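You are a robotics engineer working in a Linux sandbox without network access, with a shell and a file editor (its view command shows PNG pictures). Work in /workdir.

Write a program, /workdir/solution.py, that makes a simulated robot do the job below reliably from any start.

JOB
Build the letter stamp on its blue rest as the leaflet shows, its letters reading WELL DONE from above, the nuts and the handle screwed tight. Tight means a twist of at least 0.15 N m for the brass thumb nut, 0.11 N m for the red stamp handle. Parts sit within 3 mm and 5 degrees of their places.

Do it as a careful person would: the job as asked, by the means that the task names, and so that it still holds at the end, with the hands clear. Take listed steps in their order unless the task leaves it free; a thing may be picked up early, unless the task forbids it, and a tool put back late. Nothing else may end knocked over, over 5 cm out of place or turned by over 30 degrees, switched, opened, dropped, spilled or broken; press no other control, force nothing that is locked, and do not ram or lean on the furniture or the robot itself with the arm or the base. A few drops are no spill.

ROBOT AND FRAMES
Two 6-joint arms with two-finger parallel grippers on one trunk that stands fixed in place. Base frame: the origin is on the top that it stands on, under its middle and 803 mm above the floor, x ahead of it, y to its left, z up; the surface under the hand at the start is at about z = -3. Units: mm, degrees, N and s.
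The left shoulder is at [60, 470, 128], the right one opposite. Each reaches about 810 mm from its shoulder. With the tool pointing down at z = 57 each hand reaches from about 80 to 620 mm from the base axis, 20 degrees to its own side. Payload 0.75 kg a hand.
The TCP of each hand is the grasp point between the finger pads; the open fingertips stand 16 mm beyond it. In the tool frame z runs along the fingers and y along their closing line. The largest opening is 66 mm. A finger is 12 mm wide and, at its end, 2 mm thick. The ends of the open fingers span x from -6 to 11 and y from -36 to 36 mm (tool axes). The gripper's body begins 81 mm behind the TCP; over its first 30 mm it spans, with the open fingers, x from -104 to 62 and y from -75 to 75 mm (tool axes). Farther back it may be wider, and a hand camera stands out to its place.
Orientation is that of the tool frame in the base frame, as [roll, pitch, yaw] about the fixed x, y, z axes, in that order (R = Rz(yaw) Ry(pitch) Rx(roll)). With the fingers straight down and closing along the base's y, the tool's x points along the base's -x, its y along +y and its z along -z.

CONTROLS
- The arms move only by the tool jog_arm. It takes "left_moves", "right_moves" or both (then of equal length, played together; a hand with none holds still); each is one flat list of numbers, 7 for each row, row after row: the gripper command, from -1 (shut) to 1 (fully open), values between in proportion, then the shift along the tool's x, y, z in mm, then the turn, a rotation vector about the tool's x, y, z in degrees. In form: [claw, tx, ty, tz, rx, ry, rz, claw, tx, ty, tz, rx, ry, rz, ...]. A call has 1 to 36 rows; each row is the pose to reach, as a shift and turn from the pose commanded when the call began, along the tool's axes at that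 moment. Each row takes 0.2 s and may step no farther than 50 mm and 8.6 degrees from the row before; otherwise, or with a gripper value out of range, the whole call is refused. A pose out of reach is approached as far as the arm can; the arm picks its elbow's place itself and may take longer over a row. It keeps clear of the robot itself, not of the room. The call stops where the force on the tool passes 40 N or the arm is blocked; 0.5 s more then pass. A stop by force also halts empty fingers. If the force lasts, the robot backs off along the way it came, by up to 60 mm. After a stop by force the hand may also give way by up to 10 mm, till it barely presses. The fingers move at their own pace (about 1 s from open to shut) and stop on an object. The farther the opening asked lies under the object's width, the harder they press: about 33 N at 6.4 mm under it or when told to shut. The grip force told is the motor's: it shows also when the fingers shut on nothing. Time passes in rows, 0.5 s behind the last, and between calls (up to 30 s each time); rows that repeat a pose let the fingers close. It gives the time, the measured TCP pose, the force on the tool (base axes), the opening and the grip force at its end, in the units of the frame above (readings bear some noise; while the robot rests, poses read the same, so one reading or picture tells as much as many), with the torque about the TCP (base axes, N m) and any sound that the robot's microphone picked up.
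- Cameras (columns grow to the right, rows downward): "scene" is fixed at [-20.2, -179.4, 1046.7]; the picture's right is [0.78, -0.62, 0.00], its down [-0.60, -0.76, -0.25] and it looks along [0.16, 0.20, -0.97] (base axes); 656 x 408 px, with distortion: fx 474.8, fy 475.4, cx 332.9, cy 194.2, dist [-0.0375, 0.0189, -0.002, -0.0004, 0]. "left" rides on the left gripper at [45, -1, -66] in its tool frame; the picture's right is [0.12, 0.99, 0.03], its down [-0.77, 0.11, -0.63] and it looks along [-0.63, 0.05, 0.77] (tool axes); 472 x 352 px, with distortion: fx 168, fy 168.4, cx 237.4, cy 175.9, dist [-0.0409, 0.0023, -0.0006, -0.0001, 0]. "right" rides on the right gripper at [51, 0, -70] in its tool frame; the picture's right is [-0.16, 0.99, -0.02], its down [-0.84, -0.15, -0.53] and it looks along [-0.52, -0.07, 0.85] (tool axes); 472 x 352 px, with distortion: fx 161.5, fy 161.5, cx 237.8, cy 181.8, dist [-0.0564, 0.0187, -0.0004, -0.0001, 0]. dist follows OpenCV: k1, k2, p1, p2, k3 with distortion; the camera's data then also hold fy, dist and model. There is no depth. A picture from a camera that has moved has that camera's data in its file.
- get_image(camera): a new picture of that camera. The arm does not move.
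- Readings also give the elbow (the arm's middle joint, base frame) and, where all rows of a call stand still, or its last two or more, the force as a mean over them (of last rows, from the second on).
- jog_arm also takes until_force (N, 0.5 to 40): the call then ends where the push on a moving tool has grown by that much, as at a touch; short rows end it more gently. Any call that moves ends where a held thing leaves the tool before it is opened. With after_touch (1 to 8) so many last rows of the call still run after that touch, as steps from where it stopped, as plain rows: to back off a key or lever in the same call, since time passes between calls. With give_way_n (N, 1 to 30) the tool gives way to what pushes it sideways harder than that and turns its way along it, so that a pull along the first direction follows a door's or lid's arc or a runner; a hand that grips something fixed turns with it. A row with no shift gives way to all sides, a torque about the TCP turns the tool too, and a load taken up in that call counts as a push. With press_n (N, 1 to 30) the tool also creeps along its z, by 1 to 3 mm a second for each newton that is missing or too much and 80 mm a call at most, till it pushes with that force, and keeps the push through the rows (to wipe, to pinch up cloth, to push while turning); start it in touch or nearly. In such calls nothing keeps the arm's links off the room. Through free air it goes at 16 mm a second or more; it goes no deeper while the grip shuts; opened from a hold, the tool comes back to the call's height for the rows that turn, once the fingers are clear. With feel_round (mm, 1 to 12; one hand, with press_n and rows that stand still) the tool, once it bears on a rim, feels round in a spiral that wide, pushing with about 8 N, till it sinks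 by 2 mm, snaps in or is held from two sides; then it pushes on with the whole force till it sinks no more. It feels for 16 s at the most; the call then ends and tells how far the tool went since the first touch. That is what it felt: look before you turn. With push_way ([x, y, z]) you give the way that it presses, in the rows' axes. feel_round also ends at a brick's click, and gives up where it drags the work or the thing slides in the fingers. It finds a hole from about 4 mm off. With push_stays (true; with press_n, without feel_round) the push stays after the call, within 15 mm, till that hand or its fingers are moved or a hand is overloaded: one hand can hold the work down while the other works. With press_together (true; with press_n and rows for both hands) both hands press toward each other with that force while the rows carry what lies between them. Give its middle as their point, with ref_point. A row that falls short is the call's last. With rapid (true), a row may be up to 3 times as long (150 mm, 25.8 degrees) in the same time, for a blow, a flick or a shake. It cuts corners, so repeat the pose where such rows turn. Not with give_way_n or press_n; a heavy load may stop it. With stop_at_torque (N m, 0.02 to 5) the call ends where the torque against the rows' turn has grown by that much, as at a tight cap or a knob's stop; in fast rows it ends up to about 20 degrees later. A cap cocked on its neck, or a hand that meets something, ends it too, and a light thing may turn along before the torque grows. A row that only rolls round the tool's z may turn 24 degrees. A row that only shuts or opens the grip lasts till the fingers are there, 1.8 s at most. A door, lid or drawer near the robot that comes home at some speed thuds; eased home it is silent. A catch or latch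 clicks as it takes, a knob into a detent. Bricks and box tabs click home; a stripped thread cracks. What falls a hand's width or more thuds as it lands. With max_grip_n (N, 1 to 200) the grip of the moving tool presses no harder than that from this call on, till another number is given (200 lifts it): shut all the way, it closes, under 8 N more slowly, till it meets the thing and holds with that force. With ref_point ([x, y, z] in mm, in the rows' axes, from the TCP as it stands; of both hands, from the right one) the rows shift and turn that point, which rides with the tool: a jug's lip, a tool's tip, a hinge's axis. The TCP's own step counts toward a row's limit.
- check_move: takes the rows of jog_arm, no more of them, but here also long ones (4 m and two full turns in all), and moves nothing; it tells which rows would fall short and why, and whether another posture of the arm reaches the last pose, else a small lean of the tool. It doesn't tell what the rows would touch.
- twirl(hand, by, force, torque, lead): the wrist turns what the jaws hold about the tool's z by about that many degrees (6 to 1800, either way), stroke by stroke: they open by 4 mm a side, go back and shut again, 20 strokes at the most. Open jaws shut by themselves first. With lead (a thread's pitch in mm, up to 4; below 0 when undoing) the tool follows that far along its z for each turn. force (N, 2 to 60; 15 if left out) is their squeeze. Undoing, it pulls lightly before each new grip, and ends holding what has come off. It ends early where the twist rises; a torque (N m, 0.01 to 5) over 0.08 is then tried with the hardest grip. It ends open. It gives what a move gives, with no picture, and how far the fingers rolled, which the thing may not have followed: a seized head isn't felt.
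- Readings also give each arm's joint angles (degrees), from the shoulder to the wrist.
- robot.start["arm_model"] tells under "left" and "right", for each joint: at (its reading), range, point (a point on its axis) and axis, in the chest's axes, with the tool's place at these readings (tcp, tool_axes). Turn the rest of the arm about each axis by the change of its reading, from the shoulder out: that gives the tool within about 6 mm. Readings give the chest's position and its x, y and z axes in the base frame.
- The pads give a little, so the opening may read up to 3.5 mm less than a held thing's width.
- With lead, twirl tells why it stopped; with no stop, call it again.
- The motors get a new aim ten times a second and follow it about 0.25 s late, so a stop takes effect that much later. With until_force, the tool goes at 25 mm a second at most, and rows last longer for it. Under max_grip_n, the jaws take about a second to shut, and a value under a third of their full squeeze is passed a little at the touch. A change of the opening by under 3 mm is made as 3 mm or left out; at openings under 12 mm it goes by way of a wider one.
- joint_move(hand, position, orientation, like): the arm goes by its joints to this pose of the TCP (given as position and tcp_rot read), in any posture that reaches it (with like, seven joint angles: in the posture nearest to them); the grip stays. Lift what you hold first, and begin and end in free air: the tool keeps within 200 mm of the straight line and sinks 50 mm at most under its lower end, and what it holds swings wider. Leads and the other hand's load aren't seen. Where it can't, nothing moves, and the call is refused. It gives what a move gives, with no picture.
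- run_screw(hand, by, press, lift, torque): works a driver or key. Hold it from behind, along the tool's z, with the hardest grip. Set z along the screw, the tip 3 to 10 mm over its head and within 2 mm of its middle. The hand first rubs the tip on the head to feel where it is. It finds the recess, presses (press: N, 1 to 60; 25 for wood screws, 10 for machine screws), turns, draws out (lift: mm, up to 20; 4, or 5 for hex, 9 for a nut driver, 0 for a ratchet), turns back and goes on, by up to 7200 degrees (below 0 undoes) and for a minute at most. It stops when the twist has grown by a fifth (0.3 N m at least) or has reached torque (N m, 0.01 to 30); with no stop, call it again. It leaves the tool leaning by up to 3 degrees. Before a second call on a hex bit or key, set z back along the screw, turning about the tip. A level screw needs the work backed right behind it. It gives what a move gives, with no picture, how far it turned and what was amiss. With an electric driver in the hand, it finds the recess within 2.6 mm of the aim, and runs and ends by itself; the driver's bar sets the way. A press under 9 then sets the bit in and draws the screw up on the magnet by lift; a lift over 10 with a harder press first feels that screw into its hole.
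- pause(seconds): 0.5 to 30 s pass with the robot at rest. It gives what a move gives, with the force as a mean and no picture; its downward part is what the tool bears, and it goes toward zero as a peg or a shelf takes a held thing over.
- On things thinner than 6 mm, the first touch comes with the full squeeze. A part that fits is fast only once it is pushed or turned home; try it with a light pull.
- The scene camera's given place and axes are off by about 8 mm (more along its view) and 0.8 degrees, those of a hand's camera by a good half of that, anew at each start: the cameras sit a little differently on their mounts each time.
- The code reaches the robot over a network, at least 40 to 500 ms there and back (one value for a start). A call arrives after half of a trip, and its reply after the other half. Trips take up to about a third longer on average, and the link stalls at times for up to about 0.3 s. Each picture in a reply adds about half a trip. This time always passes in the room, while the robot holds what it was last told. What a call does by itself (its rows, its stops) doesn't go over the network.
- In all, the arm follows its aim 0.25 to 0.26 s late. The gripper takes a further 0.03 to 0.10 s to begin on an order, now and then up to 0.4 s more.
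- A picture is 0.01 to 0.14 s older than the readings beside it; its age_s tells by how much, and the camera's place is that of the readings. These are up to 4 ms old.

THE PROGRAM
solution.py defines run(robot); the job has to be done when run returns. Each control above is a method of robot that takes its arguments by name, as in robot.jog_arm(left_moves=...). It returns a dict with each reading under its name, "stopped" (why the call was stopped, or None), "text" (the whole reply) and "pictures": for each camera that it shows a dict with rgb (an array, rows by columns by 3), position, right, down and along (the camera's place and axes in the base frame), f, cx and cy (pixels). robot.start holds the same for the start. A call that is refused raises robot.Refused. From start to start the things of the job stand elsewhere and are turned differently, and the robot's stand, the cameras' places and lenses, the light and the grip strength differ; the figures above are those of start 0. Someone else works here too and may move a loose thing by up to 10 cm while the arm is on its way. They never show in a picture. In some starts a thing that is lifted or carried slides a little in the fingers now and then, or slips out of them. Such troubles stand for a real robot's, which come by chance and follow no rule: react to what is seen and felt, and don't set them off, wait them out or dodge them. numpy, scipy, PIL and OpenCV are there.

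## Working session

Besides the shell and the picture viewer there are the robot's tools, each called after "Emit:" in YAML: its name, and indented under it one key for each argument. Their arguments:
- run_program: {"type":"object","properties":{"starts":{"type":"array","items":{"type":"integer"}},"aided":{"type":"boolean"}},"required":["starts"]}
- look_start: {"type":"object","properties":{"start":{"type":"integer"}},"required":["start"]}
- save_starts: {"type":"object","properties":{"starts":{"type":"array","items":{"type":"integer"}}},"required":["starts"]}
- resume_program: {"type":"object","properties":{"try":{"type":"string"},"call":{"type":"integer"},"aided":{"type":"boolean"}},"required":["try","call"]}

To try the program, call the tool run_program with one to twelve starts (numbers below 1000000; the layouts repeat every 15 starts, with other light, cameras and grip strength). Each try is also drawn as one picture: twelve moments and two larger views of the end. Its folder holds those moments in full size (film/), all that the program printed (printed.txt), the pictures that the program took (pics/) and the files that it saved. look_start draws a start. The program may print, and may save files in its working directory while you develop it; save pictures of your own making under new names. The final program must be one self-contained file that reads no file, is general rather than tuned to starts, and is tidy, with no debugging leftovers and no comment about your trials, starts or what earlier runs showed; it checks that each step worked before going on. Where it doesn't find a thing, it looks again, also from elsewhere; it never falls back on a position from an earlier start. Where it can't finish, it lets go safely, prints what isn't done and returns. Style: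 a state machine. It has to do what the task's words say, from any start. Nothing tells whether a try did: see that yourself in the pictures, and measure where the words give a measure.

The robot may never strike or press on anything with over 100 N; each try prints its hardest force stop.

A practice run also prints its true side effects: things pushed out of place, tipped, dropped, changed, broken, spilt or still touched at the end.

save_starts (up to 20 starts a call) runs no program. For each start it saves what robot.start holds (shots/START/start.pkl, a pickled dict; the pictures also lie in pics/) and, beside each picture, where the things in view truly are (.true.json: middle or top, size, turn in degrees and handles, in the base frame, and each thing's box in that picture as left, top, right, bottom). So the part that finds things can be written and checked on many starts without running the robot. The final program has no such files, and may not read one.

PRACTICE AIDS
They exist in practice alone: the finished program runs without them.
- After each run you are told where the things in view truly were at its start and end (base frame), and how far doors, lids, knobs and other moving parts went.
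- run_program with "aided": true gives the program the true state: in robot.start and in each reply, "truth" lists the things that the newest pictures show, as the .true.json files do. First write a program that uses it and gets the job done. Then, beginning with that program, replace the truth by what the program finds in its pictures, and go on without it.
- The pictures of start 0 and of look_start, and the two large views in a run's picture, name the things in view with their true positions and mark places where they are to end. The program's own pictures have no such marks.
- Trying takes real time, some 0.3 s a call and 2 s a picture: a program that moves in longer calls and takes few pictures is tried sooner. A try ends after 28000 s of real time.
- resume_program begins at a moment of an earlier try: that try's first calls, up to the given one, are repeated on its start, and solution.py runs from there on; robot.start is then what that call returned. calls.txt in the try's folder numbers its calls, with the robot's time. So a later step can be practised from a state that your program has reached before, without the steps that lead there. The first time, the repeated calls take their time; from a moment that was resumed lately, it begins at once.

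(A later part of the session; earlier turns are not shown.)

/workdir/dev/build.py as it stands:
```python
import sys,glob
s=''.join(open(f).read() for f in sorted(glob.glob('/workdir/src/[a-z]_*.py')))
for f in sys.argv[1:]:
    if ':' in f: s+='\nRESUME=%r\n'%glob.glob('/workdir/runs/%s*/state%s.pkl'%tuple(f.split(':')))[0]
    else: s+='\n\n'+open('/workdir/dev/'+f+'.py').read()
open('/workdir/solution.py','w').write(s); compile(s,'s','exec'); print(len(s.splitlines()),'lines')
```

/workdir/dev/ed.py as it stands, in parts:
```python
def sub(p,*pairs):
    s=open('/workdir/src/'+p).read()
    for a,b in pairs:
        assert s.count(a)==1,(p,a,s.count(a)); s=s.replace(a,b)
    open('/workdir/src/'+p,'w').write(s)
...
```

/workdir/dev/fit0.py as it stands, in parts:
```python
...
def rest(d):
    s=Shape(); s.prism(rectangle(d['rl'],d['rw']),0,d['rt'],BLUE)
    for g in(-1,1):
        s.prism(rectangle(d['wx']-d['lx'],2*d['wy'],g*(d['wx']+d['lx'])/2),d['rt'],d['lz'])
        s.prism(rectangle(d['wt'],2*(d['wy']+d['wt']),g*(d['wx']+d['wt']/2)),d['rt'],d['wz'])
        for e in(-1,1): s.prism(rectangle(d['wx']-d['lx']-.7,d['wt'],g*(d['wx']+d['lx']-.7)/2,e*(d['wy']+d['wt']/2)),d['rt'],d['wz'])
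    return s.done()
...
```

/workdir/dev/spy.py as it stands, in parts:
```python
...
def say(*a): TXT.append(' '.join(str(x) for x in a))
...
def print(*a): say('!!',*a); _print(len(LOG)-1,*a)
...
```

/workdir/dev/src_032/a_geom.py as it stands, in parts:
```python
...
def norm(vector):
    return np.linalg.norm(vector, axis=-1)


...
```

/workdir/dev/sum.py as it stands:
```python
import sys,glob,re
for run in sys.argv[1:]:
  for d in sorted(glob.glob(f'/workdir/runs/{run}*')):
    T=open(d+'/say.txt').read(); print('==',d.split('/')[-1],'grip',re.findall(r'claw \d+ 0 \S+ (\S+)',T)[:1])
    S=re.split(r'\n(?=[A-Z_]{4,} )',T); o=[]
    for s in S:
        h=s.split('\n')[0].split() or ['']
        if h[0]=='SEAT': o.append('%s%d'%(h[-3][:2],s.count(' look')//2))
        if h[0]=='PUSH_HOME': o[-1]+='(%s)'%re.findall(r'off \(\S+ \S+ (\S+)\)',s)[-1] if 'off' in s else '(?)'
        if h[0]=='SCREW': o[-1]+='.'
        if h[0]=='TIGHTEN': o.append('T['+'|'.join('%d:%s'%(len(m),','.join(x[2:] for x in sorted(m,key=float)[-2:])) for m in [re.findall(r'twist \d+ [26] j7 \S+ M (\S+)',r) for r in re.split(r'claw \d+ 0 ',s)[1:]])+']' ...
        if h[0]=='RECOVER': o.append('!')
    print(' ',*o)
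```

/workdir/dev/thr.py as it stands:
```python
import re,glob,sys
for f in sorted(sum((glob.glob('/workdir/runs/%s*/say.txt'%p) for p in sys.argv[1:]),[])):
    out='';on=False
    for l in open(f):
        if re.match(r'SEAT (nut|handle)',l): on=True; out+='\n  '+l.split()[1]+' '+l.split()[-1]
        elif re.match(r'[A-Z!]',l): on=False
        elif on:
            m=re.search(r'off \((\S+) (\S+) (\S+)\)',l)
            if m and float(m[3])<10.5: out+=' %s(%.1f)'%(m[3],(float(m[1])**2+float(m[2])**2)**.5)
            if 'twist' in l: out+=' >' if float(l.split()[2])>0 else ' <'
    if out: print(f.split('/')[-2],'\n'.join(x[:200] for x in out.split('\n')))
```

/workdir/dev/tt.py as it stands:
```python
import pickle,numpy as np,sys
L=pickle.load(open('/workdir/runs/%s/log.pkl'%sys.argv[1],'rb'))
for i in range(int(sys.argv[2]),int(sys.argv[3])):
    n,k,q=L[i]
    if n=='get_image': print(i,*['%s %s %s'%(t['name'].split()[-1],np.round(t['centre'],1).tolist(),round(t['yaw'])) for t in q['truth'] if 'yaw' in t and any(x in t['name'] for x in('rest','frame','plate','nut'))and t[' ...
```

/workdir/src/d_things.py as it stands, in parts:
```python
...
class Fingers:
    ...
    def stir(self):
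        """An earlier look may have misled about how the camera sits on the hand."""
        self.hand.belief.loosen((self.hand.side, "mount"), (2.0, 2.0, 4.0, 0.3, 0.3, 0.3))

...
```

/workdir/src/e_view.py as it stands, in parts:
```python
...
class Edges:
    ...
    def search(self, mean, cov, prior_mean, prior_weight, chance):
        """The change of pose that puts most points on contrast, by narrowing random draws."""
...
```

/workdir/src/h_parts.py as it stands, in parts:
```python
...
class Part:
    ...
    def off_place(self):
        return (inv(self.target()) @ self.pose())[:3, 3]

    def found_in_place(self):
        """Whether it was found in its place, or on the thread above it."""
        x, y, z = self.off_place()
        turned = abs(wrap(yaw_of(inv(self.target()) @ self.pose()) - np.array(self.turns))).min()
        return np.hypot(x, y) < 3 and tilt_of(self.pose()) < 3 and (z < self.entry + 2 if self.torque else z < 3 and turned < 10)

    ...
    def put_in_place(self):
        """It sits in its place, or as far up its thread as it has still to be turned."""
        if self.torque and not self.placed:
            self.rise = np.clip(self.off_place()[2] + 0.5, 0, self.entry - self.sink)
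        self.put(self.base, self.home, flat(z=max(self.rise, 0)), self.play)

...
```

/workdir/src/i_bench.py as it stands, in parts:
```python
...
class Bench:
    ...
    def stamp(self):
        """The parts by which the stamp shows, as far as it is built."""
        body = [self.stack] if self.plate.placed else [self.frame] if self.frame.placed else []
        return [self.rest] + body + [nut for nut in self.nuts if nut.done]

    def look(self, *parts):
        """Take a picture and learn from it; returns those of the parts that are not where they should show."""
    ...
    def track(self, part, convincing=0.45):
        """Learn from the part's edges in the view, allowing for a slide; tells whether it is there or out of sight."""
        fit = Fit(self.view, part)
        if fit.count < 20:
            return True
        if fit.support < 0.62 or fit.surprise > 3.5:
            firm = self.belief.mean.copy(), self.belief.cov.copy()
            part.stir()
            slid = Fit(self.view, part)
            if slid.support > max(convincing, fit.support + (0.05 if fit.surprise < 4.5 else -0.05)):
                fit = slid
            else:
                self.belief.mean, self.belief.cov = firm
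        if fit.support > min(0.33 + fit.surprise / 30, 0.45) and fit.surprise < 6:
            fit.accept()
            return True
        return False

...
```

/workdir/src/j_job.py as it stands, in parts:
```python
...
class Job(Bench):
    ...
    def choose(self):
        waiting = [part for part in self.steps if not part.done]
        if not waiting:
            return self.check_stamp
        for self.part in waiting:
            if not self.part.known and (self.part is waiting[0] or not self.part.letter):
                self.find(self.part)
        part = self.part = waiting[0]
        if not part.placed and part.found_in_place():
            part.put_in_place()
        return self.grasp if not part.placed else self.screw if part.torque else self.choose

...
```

View /workdir/v/a.png

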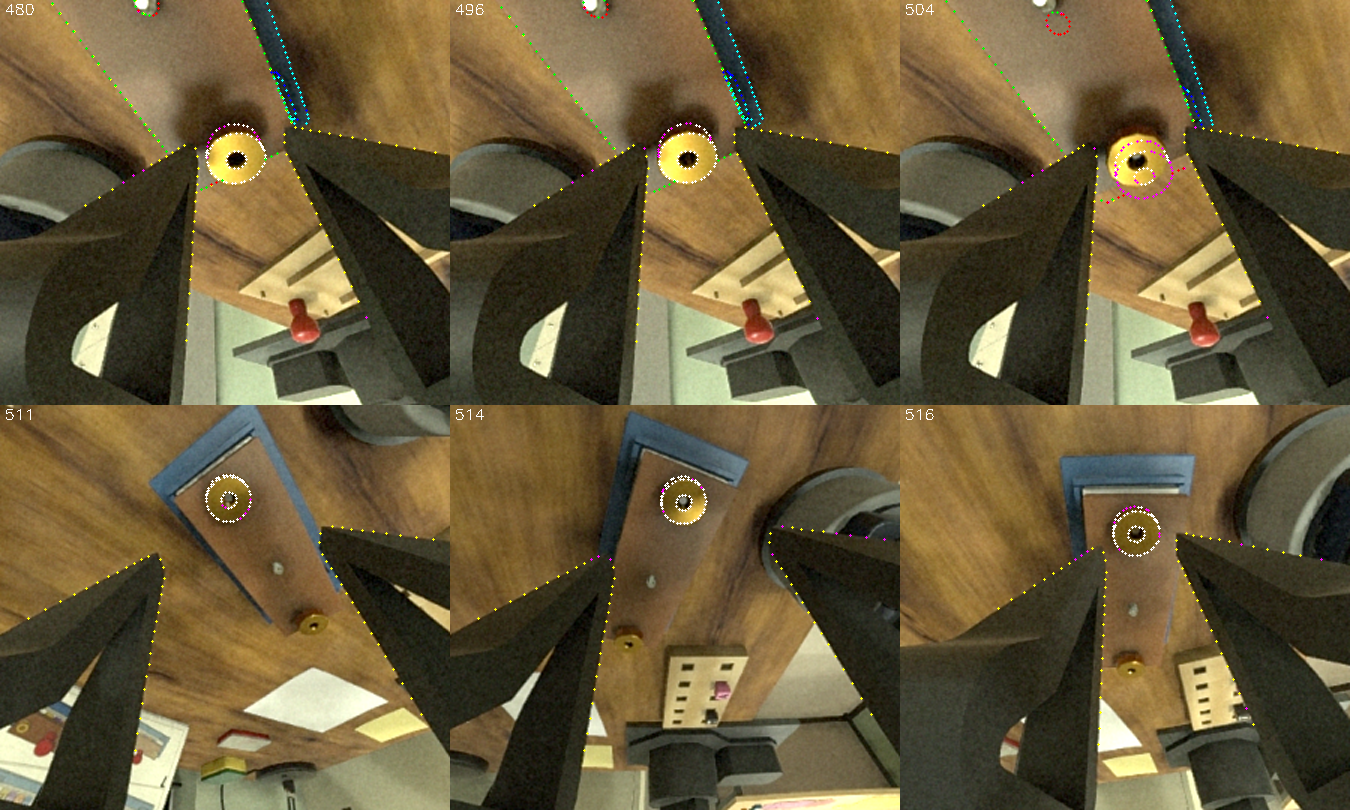

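```bash
cd /workdir && python - <<'E'
import re,glob
rows=[]
for f in sorted(glob.glob('runs/0[34]*/say.txt')):
    if f<'runs/032': continue
    for l in open(f):
        m=re.search(r'look (\d+).*? re:(\d+)/(\S+)/(\S+) re:(\d+)/(\S+)/([\d.]+)',l)
        if m:
            i,c,s,u,c2,s2,u2=map(float,m.groups())
            if s2>max(.45,s+(.05 if u<4.5 else -.05)) and c<130: rows.append((c,s,u,s2,u2,f[5:16],int(i)))
for r in sorted(rows): 
    if r[3]<.66: print(r)
print(len(rows))
E
```

```text
(68.0, 0.36, 1.2, 0.47, 5.0, '040_start56', 65)
(71.0, 0.42, 1.2, 0.5, 1.8, '032_start34', 555)
(73.0, 0.39, 0.4, 0.47, 1.2, '032_start34', 534)
(79.0, 0.56, 5.8, 0.58, 4.4, '039_start56', 121)
(92.0, 0.59, 2.4, 0.65, 1.3, '040_start34', 279)
(99.0, 0.35, 3.1, 0.56, 5.5, '032_start34', 89)
(104.0, 0.61, 4.7, 0.61, 3.7, '035_start44', 111)
(119.0, 0.55, 5.3, 0.6, 3.9, '032_start34', 114)
17
```

```bash
cd /workdir && cat > /tmp/e.py <<'E'
exec(open('/workdir/dev/ed.py').read())
sub('i_bench.py',("""        if fit.support < 0.62 or fit.surprise > 3.5:
""","""        if part is self.rest:  # Where little of it shows, its long edges fit anywhere along themselves.
            convincing = max(convincing, 0.75 - fit.count / 600)
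        if fit.support < 0.62 or fit.surprise > 3.5:
"""))
sub('j_job.py',("""        if not part.placed and part.found_in_place():
            part.put_in_place()
""","""        if not part.placed and norm(part.off_place()) < 40:
            self.rest.stir(0.5)
            self.look(*self.stamp(), part)
            if part.found_in_place():
                part.put_in_place()
"""))
E
python /tmp/e.py; python dev/build.py; export OMP_NUM_THREADS=1; (python dev/ev.py 040_start34 > /tmp/e1 2>&1 & python dev/ev.py 040_start56 032_start34:498 > /tmp/e2 2>&1; wait; cat /tmp/e1 /tmp/e2); grep MISS runs/040_start34/ev.txt runs/040_start56/ev.txt | cut -c1-220; grep -n -A32 "^CARRY frame" runs/040_start56/say.txt | cut -c1-170
```

```text
1825 lines
34 re 0.61/1.9/4 fr 0.81/1.5/0 st 0.67/1.6/0 pl 0.66/1.5/0 le 0.78/1.5/0 nu 0.75/1.6/0 ha 0.60/2.1/0 | fr 0.8/1.1 ha 0.9/1.9 le 0.5/0.8 nu 1.3/2.9 onrest 0.8/1.8 pl 1.1/1.3 s=0.988
56 re 0.62/1.8/2 fr 0.81/1.8/0 st 0.57/2.4/1 pl 0.64/1.8/0 le 0.81/1.6/0 nu 0.72/1.8/0 ha 0.62/2.1/1 | fr 0.9/1.5 ha 1.2/2.1 le 0.8/1.5 nu 1.5/2.2 onrest 0.8/2.2 pl 0.5/0.6 s=0.978
34 re 0.58/2.3/13 fr 0.81/1.5/0 st 0.58/2.1/1 pl 0.64/1.5/0 le 0.79/1.5/0 nu 0.77/1.5/0 | fr 3.0/5.9 le 0.6/1.3 nu 0.8/1.8 onrest 0.7/2.2 pl 1.0/1.2 s=0.987
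runs/040_start34/ev.txt:527 regrip<screw re:66/0.33/2.1 re:62/0.34/0.7 st:71/0.68/1.3 nu:67/0.74/1.0 pl:74/0.66/1.1 MISSING rest off [0.  0.2 1.1] true [ 0.7 -0.1] fr 1.1 s=0.987
runs/040_start34/ev.txt:571 regrip<tight re:86/0.38/1.5 re:87/0.41/1.7 st:68/0.67/1.2 nu:60/0.71/1.0 pl:74/0.63/1.0 MISSING rest off [-0.   0.2  0.6] true [-0.2  0.7] fr 0.3 s=0.987
runs/040_start34/ev.txt:589 regrip<tight re:87/0.34/2.0 re:87/0.35/2.6 st:68/0.71/1.5 nu:60/0.73/1.0 pl:76/0.64/1.1 MISSING rest off [0.1 0.1 0.6] true [ 0.  -0.3] fr 0.4 s=0.987
runs/040_start34/ev.txt:607 regrip<tight re:85/0.38/3.1 re:84/0.39/3.5 st:69/0.67/1.1 nu:60/0.70/1.0 pl:72/0.64/1.2 MISSING rest off [0.  0.2 0.7] true [ 0.  -0.3] fr 0.5 s=0.987
runs/040_start56/ev.txt:65 watch<touch fr:252/0.74/0.6 re:68/0.36/1.2 re:75/0.47/5.0 MISSING rest off [ 0.9  0.  13. ] true [1.1 0.9] s=0.975
runs/040_start56/ev.txt:345 watch<height nu:54/0.77/8.6 nu:55/0.81/3.4 re:243/0.50/1.7 re:244/0.48/1.4 st:90/0.41/3.9 st:86/0.43/3.8 MISSING stack off [-0.5 -0.1  8.3] true [-0.1  0.9] fr 0.2 s=0.975
runs/040_start56/ev.txt:546 regrip<tight re:98/0.23/1.3 re:93/0.41/1.2 st:77/0.58/3.1 st:78/0.59/2.9 nu:68/0.72/2.4 pl:102/0.60/2.6 MISSING rest off [0.2 0.1 0.5] true [0.  0.1] fr 1.7 s=0.976
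runs/040_start56/ev.txt:588 watch<height ha:50/0.38/1.9 ha:48/0.38/1.9 re:84/0.77/1.5 st:69/0.82/1.4 nu:43/0.90/1.2 nu:66/0.61/1.0 nu:64/0.65/1.2 pl:69/0.82/2.7 MISSING handle off [0.1 0.2 0.6] true [0. 0.] fr 1.0 s=0.97
77:CARRY frame t=147 s=0.977
78-  go 60 r (91 -216 53) err (-0.7 -1.2 -0.5) 0.2 F (0 0 -5) j7 6
79-  go 61 r (259 34 67) err (0.3 -1.3 -2.0) 0.3 F (0 -1 0) j7 -26
80- look 62 fr:252/0.79/1.2 re:178/0.66/3.2 hand (-31.0 0.1 -17.3) 0.2
81-  go 63 r (161 25 54) err (0.3 0.2 0.6) 0.4 F (1 8 -3) j7 -16
82-SEAT frame t=160 s=0.975
83-  go 64 r (161 24 41) err (0.2 -0.6 0.3) 0.1 F (0 2 1) j7 -16
84- look 65 fr:252/0.74/0.6 re:68/0.36/1.2 re:75/0.47/5.0 hand (-31.0 0.1 -17.2) 0.3 off (-1.6 -0.8 11.3)
85-  go 66 r (163 21 37) err (1.0 -1.2 -0.9) 0.3 F (2 7 -3) j7 -16
86-  go 67 r (163 22 33) err (1.3 -0.4 2.6) 0.3 F (-0 -1 6) j7 -16
87- look 68 fr:252/0.77/0.7 re:84/0.62/3.4 hand (-31.0 0.1 -17.1) 0.2 off (0.9 1.1 4.8)
88-  go 69 r (161 23 40) err (-0.1 0.5 -0.9) 0.2 F (-0 0 -3) j7 -16
89- look 70 fr:252/0.76/0.6 re:66/0.35/1.3 re:74/0.44/3.9 MISSING ['rest'] hand (-31.0 0.1 -17.1) 0.2 off (-0.2 -0.1 12.1)
90-  go 71 r (161 22 36) err (0.2 -0.5 -1.1) 0.1 F (-1 -1 0) j7 -16
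91-  go 72 r (161 22 30) err (-0.1 -0.6 0.5) 0.3 F (1 2 3) j7 -16
92- look 73 fr:252/0.77/5.7 fr:251/0.75/1.0 re:113/0.63/2.7 hand (-31.3 0.1 -16.0) 1.7 off (1.2 -0.4 3.6)
93-PUSH_HOME frame t=175 s=0.975
94-  go 74 r (161 23 29) err (-0.3 -0.1 3.1) 0.1 F (1 4 3) j7 -17
95- look 75 fr:252/0.75/8.1 fr:250/0.74/1.0 re:117/0.67/3.6 re:114/0.67/2.6 hand (-31.5 0.1 -14.7) 4.3 off (0.2 -0.3 3.1)
96-  go 76 r (161 23 30) err (-0.0 1.4 4.2) 0.6 F (0 5 1) j7 -18
97- look 77 fr:251/0.73/7.8 fr:251/0.72/1.0 re:109/0.73/3.2 hand (-31.7 0.1 -13.4) 6.9 off (-0.6 0.0 2.5)
98-  go 78 r (161 23 29) err (-1.0 1.3 4.0) 0.6 F (1 6 2) j7 -19
99- look 79 fr:251/0.74/1.6 re:86/0.68/3.6 re:96/0.67/2.1 hand (-31.7 0.1 -13.5) 7.2 off (-1.8 -0.6 0.3)
100-RELEASE frame t=184 s=0.975
101-  claw 80 66 65.9 0.1
102-  go 81 r (161 23 74) err (0.4 -0.1 0.3) 0.3 F (0 1 -2) j7 -18
103- look 82 re:150/0.63/1.0 fr:261/0.87/2.9 off (-1.9 -0.5 0.1)
104-SNAP 82
105-FIND letter W
106-  go 83 r (281 -310 135) err (0.6 -0.2 0.2) 0.1 F (4 2 0) j7 37
107-  go 84 l (114 230 129) err (-0.8 -0.3 -1.1) 0.2 F (0 4 -1) j7 78
108- look 85 | guess 0.48@84,194 0.22@38,202 0.14@44,239
109-  go 86 l (99 195 94) err (-0.4 0.1 -0.7) 0.1 F (0 3 0) j7 83
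```

```bash
cd /workdir && python dev/build.py spy stop2; cp -r src dev/src_041; head -c 600 runs/040_start34/calls.txt
```

```text
1936 lines
1 3.3 s jog_arm
2 6.3 s jog_arm
3 10.1 s jog_arm
4 10.3 s get_image
5 15.5 s jog_arm
6 15.6 s get_image
7 20.9 s jog_arm
8 21.1 s get_image
9 23.7 s jog_arm
10 23.8 s get_image
11 27.2 s jog_arm
12 27.3 s get_image
13 33.7 s jog_arm
14 33.9 s get_image
15 39.4 s jog_arm
16 43.3 s jog_arm
17 43.4 s get_image
18 46.1 s jog_arm
19 46.2 s get_image
20 49.8 s jog_arm
21 49.9 s get_image
22 56.1 s jog_arm
23 56.3 s get_image
24 61.7 s jog_arm
25 64.9 s jog_arm
26 65.0 s get_image
27 67.2 s jog_arm
28 67.3 s get_image
29 70.5 s jog_arm
30 70.9 s get_image
31 73.6 s jog_arm
32 73.7 s get_image
33 77.1
```

Emit:
run_program:
  starts: [60,61,62,63]
  aided: true

```text
start 60: the program ran to its end; ended at 1184 s after 568 calls; force stops 0; side effects: none; picture: runs/041_start60/film.png
truly, at the start (base frame, mm): blue stamp rest middle [206.0, -38.0, 8.0], turned -110.0 degrees; white letter frame middle [72.0, -256.0, 33.0], turned 95.0 degrees; red letter block middle [139.0, 132.0, 18.0], turned 102.0 degrees; yellow letter block middle [78.0, 195.0, 18.0], turned 102.0 degrees; green letter block middle [124.0, 205.0, 18.0], turned 102.0 degrees; green letter block middle [116.0, 242.0, 18.0], turned 108.0 degrees; blue letter block middle [131.0, 168.0, 18.0], turned -75.0 degrees; orange letter block middle [93.0, 122.0, 18.0], turned 18.0 degrees; purple letter block middle [108.0, 279.0, 18.0], turned -168.0 degrees; yellow letter block middle [62.0, 269.0, 18.0], turned 102.0 degrees; brown back plate middle [150.0, -249.0, 22.0], turned 95.0 degrees; brass thumb nut middle [17.0, -215.0, 11.0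], turned -69.0 degrees; brass thumb nut middle [17.0, -316.0, 11.0], turned 168.0 degrees; red stamp handle middle [17.0, -272.0, 26.0], turned 123.0 degrees; letter stamp leaflet middle [549.0, -12.0, 126.0], turned -96.0 degrees; blank white sheet middle [296.0, 299.0, -2.0], its own corners [[213.0, 397.0, 0.0], [231.0, 188.0, 1.0], [379.0, 200.0, -2.0], [361.0, 410.0, -2.0]], 100% lying open
truly, at the end (base frame, mm): blue stamp rest middle [207.0, -38.0, 8.0], turned -111.0 degrees; white letter frame middle [206.0, -38.0, 31.0], turned 69.0 degrees; red letter block middle [232.0, -17.0, 21.0], turned -111.0 degrees; yellow letter block middle [181.0, -60.0, 21.0], turned -111.0 degrees; green letter block middle [218.0, -53.0, 21.0], turned -111.0 degrees; green letter block middle [211.0, -71.0, 21.0], turned -111.0 degrees; blue letter block middle [202.0, -5.0, 21.0], turned -111.0 degrees; orange letter block middle [195.0, -23.0, 21.0], turned 70.0 degrees; purple letter block middle [188.0, -41.0, 21.0], turned 69.0 degrees; yellow letter block middle [225.0, -35.0, 21.0], turned -111.0 degrees; brown back plate middle [206.0, -37.0, 41.0], turned 69.0 degrees; blank white sheet middle [296.0, 299.0, -2.0], its own corners [[213.0, 397.0, 0.0], [231.0, 188.0, 1.0], [379.0, 200.0, -2.0], [361.0, 410.0, -2.0]], 100% lying open; stamped sheet middle [336.0, -374.0, -2.0], its own corners [[237.0, -269.0, 0.0], [235.0, -482.0, -2.0], [440.0, -481.0, 1.0], [436.0, -266.0, -2.0]], 100% lying open; red ink pad lid middle [436.0, 342.0, 10.0], turned to -0.0 degrees (shut 0.0, open 178.0); red ink pad middle [436.0, 341.0, 3.0], turned -73.0 degrees; stamp parts board middle [88.0, -254.0, 6.0], turned -85.0 degrees
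truly, parts that move: red ink pad lid turns from 0 (shut) to 178 (open) degrees: -0 at the start, -0 to -0 on the way, -0 at the end
568 The stamp is built.
calls 569 pics 162 (1508 116) real 1677 cpu 51

start 61: the program ran to its end; ended at 1122 s after 596 calls; force stops 0; side effects: none; picture: runs/041_start61/film.png
truly, at the start (base frame, mm): blue stamp rest middle [217.0, -26.0, 7.0], turned -96.0 degrees; white letter frame middle [77.0, -248.0, 33.0], turned 101.0 degrees; red letter block middle [88.0, 172.0, 18.0], turned 8.0 degrees; yellow letter block middle [85.0, 210.0, 18.0], turned 95.0 degrees; green letter block middle [37.0, 206.0, 18.0], turned 95.0 degrees; green letter block middle [82.0, 249.0, 18.0], turned -173.0 degrees; blue letter block middle [78.0, 288.0, 18.0], turned 95.0 degrees; orange letter block middle [30.0, 283.0, 18.0], turned 95.0 degrees; purple letter block middle [92.0, 133.0, 18.0], turned 179.0 degrees; yellow letter block middle [43.0, 129.0, 18.0], turned 178.0 degrees; brown back plate middle [156.0, -233.0, 22.0], turned 101.0 degrees; brass thumb nut middle [5.0, -203.0, 10.0], turned 5.0 degrees; brass thumb nut middle [27.0, -317.0, 10.0], turned 67.0 degrees; red stamp handle middle [21.0, -272.0, 25.0], turned 81.0 degrees; blank white sheet middle [283.0, 326.0, -3.0], its own corners [[197.0, 421.0, -1.0], [222.0, 213.0, 0.0], [369.0, 231.0, -3.0], [344.0, 439.0, -3.0]], 100% lying open; red ink pad lid middle [446.0, 346.0, 9.0], turned to -0.0 degrees (shut 0.0, open 178.0)
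truly, at the end (base frame, mm): blue stamp rest middle [217.0, -26.0, 7.0], turned -96.0 degrees; white letter frame middle [217.0, -26.0, 31.0], turned 84.0 degrees; red letter block middle [236.0, 2.0, 20.0], turned -97.0 degrees; yellow letter block middle [234.0, -18.0, 20.0], turned -96.0 degrees; green letter block middle [230.0, -58.0, 21.0], turned -96.0 degrees; green letter block middle [232.0, -38.0, 21.0], turned -96.0 degrees; blue letter block middle [204.0, 6.0, 20.0], turned -97.0 degrees; orange letter block middle [201.0, -14.0, 20.0], turned 84.0 degrees; purple letter block middle [199.0, -34.0, 21.0], turned 84.0 degrees; yellow letter block middle [197.0, -54.0, 21.0], turned -96.0 degrees; brown back plate middle [216.0, -25.0, 41.0], turned 83.0 degrees; brass thumb nut middle [210.0, -84.0, 48.0], turned -95.0 degrees; brass thumb nut middle [223.0, 32.0, 48.0], turned 15.0 degrees; red stamp handle middle [216.0, -25.0, 63.0], turned -130.0 degrees; blank white sheet middle [283.0, 326.0, -3.0], its own corners [[197.0, 421.0, -1.0], [222.0, 213.0, 0.0], [369.0, 231.0, -3.0], [344.0, 439.0, -3.0]], 100% lying open; stamped sheet middle [347.0, -344.0, -3.0], its own corners [[244.0, -243.0, -1.0], [250.0, -456.0, -3.0], [454.0, -448.0, 0.0], [443.0, -233.0, -3.0]], 100% lying open
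truly, parts that move: red ink pad lid turns from 0 (shut) to 178 (open) degrees: -0 at the start, -0 to -0 on the way, -0 at the end
596 The stamp is built.
calls 597 pics 162 (1569 89) real 1710 cpu 50

start 62: the program ran to its end; ended at 1332 s after 663 calls; force stops 0; side effects: none; picture: runs/041_start62/film.png
truly, at the start (base frame, mm): blue stamp rest middle [155.0, -11.0, 9.0], turned -80.0 degrees; white letter frame middle [108.0, -255.0, 33.0], turned 86.0 degrees; red letter block middle [132.0, 178.0, 19.0], turned -93.0 degrees; yellow letter block middle [82.0, 289.0, 19.0], turned 89.0 degrees; green letter block middle [86.0, 139.0, 19.0], turned -4.0 degrees; green letter block middle [131.0, 216.0, 19.0], turned -94.0 degrees; blue letter block middle [129.0, 291.0, 19.0], turned 92.0 degrees; orange letter block middle [130.0, 253.0, 19.0], turned -83.0 degrees; purple letter block middle [84.0, 214.0, 19.0], turned -87.0 degrees; yellow letter block middle [133.0, 141.0, 19.0], turned 179.0 degrees; brown back plate middle [194.0, -262.0, 23.0], turned 82.0 degrees; brass thumb nut middle [52.0, -195.0, 12.0], turned -77.0 degrees; brass thumb nut middle [46.0, -321.0, 12.0], turned 143.0 degrees; red stamp handle middle [48.0, -251.0, 26.0], turned 4.0 degrees; blank white sheet middle [273.0, 325.0, -2.0], its own corners [[187.0, 420.0, 1.0], [212.0, 212.0, 2.0], [359.0, 229.0, -2.0], [334.0, 438.0, -2.0]], 100% lying open; letter stamp leaflet middle [543.0, 44.0, 129.0], turned -80.0 degrees
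truly, at the end (base frame, mm): blue stamp rest middle [155.0, -12.0, 9.0], turned -81.0 degrees; white letter frame middle [155.0, -12.0, 32.0], turned 99.0 degrees; red letter block middle [166.0, 19.0, 21.0], turned -81.0 degrees; yellow letter block middle [169.0, 0.0, 22.0], turned -81.0 degrees; green letter block middle [175.0, -39.0, 22.0], turned -81.0 degrees; green letter block middle [172.0, -20.0, 22.0], turned -81.0 degrees; blue letter block middle [135.0, 14.0, 21.0], turned -81.0 degrees; orange letter block middle [138.0, -5.0, 22.0], turned -81.0 degrees; purple letter block middle [140.0, -24.0, 22.0], turned -80.0 degrees; yellow letter block middle [143.0, -43.0, 22.0], turned -81.0 degrees; brown back plate middle [154.0, -11.0, 42.0], turned 99.0 degrees; brass thumb nut middle [164.0, -68.0, 48.0], turned -2.0 degrees; brass thumb nut middle [146.0, 44.0, 48.0], turned -60.0 degrees; red stamp handle middle [154.0, -11.0, 63.0], turned 95.0 degrees; blank white sheet middle [273.0, 325.0, -2.0], its own corners [[187.0, 420.0, 1.0], [212.0, 212.0, 2.0], [359.0, 229.0, -2.0], [334.0, 438.0, -2.0]], 100% lying open; stamped sheet middle [336.0, -346.0, -2.0], its own corners [[233.0, -245.0, 1.0], [239.0, -457.0, -2.0], [443.0, -449.0, 2.0], [432.0, -235.0, -2.0]], 100% lying open
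truly, parts that move: red ink pad lid turns from 0 (shut) to 178 (open) degrees: -0 at the start, -0 to -0 on the way, -0 at the end
663 The stamp is built.
calls 664 pics 168 (1901 126) real 2082 cpu 54

start 63: the program ran to its end; ended at 1283 s after 641 calls; force stops 0; side effects: none; picture: runs/041_start63/film.png
truly, at the start (base frame, mm): blue stamp rest middle [169.0, -11.0, 9.0], turned -92.0 degrees; white letter frame middle [104.0, -245.0, 35.0], turned 84.0 degrees; red letter block middle [123.0, 175.0, 20.0], turned 99.0 degrees; yellow letter block middle [59.0, 286.0, 20.0], turned -171.0 degrees; green letter block middle [128.0, 136.0, 20.0], turned 102.0 degrees; green letter block middle [118.0, 214.0, 20.0], turned -77.0 degrees; blue letter block middle [79.0, 130.0, 20.0], turned -85.0 degrees; orange letter block middle [113.0, 253.0, 20.0], turned -179.0 degrees; purple letter block middle [108.0, 292.0, 20.0], turned 8.0 degrees; yellow letter block middle [69.0, 208.0, 20.0], turned 1.0 degrees; brown back plate middle [182.0, -260.0, 24.0], turned 91.0 degrees; brass thumb nut middle [48.0, -183.0, 12.0], turned 117.0 degrees; brass thumb nut middle [37.0, -308.0, 12.0], turned 144.0 degrees; red stamp handle middle [17.0, -251.0, 27.0], turned 155.0 degrees; letter stamp leaflet middle [487.0, 5.0, 131.0], turned -81.0 degrees; pink letter block middle [74.0, 169.0, 20.0], turned -82.0 degrees
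truly, at the end (base frame, mm): blue stamp rest middle [134.0, -25.0, 9.0], turned -96.0 degrees; white letter frame middle [134.0, -25.0, 33.0], turned 83.0 degrees; red letter block middle [154.0, 3.0, 22.0], turned -97.0 degrees; yellow letter block middle [114.0, -54.0, 23.0], turned -98.0 degrees; green letter block middle [147.0, -58.0, 23.0], turned -97.0 degrees; green letter block middle [150.0, -37.0, 22.0], turned -97.0 degrees; blue letter block middle [121.0, 7.0, 22.0], turned -97.0 degrees; orange letter block middle [119.0, -13.0, 22.0], turned 83.0 degrees; purple letter block middle [116.0, -33.0, 22.0], turned -97.0 degrees; yellow letter block middle [152.0, -17.0, 22.0], turned -97.0 degrees; brown back plate middle [133.0, -24.0, 43.0], turned 83.0 degrees; brass thumb nut middle [127.0, -84.0, 51.0], turned 145.0 degrees; brass thumb nut middle [141.0, 33.0, 50.0], turned 159.0 degrees; red stamp handle middle [133.0, -24.0, 66.0], turned -20.0 degrees; blank white sheet middle [287.0, 328.0, -2.0], its own corners [[202.0, 424.0, 1.0], [226.0, 215.0, 2.0], [373.0, 232.0, -2.0], [349.0, 441.0, -2.0]], 100% lying open; stamped sheet middle [347.0, -343.0, -2.0], its own corners [[244.0, -241.0, 0.0], [249.0, -454.0, -2.0], [453.0, -447.0, 1.0], [444.0, -232.0, -2.0]], 100% lying open
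truly, parts that move: red ink pad lid turns from 0 (shut) to 178 (open) degrees: -0 at the start, -0 to -0 on the way, -0 at the end
12 rest: the rest is no longer where it stood
641 The stamp is built.
calls 642 pics 188 (1658 129) real 1857 cpu 72
```

```bash
cd /workdir; python dev/sum.py 041; python dev/thr.py 041 | cut -c1-200; python dev/tt.py 041_start60 540 570 | tail -3| cut -c1-250; python dev/tt.py 041_start63 0 70 | cut -c1-60 | awk 'NR%3==1'; grep -c MISSING runs/041*/say.txt; grep "MAKE_ROOM" runs/041*/say.txt
```

```text
== 041_start60 grip ['30.9']
  fr1(1.1) W1(0.9) E1(0.5) L1(0.7) L1(0.8) D1(0.4) O1(1.1) N1(1.1) E1(0.8) pl1(0.6) nu1...... T[11:24,28] nu1..... T[12:21,25|11:27,27] T[5:25,41] ha1... T[3:23,25]
== 041_start61 grip ['32.5']
  fr1(-0.2) W1(0.9) E1(0.7) L1(0.7) L1(0.3) D1(0.4) O1(0.8) N1(0.8) E1(-0.0) pl1(0.4) nu1........ T[6:26,28] nu1...... T[12:19,21|12:19,20|12:22,22|7:26,27] T[1:30] ha1... T[4:21,21]
== 041_start62 grip ['22.0']
  fr1(0.0) W1(1.1) E1(0.5) L1(0.2) L1(0.6) D1(0.4) O1(0.1) N1(0.2) E1(-0.5) pl1(0.2) nu1....... T[12:20,20|4:26,28] nu1...... T[12:16,19|12:18,19|12:19,23|12:26,26|9:21,27|7:23,24] T[8:26,29|3:18,30] ha1... T[3:20,26]
== 041_start63 grip ['32.9']
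  ! fr2(-0.1) W1(1.1) E1(0.9) L1(-0.2) L1(0.7) D1(1.3) O1(1.2) N1(0.8) E1(0.7) pl1(1.0) nu3...... T[7:27,27] nu1..... T[12:17,18|12:21,24|12:22,22|4:25,25] T[2:28,37] ha1... T[5:20,25]
041_start60 
  nut s=0.972 5.2(0.4) > 4.7(1.1)
  nut s=0.973 4.9(0.7) > 3.6(1.2)
  handle s=0.973 3.6(0.2) > 2.3(0.5)
041_start61 
  nut s=1.005 7.5(0.7) > 6.9(1.0)
  nut s=1.005 5.5(0.7) > 4.9(0.9)
  handle s=1.006 3.4(0.6) > 1.3(0.4)
041_start62 
  nut s=0.970 6.4(1.2) > 5.7(0.2)
  nut s=0.971 4.3(1.3) > 3.4(1.1)
  handle s=0.972 3.9(0.8) > 1.8(0.4)
041_start63 
  nut s=1.019 8.3(2.2) > 7.5(2.4) 7.5(2.4) 7.7(2.9) 7.5(2.2)
  nut s=1.020 6.1(0.5) > 5.5(0.4)
  handle s=1.020 3.7(1.2) > 0.9(0.7)
563 rest [207.0, -38.0, 8.0] -111 frame [206.0, -38.0, 31.0] 69 plate [206.0, -37.0, 41.0] 69 nut [227.0, 14.0, 47.0] 170 nut [186.0, -91.0, 48.0] -5
565 rest [207.0, -38.0, 8.0] -111 frame [206.0, -38.0, 31.0] 69 plate [206.0, -37.0, 41.0] 69 nut [227.0, 14.0, 47.0] 170 nut [186.0, -91.0, 48.0] -5
566 rest [207.0, -38.0, 8.0] -111 frame [206.0, -38.0, 31.0] 69 plate [206.0, -37.0, 41.0] 69 nut [227.0, 14.0, 47.0] 170 nut [186.0, -91.0, 48.0] -5
4 rest [169.0, -11.0, 9.0] -92
10 rest [106.0, -16.0, 9.0] -97
19 rest [106.0, -16.0, 9.0] -97
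24 rest [106.0, -16.0, 9.0] -97
30 rest [106.0, -16.0, 9.0] -97
37 rest [106.0, -16.0, 9.0] -97
49 rest [120.0, -19.0, 9.0] -99
54 rest [120.0, -19.0, 9.0] -99
65 rest [135.0, -23.0, 9.0] -95
runs/041_start60/say.txt:1
runs/041_start61/say.txt:0
runs/041_start62/say.txt:0
runs/041_start63/say.txt:4
runs/041_start63/say.txt:MAKE_ROOM rest t=98 s=1.020Traceback (most recent call last):
  File "/workdir/dev/tt.py", line 4, in <module>
    n,k,q=L[i]
          ~^^^
IndexError: list index out of range
```

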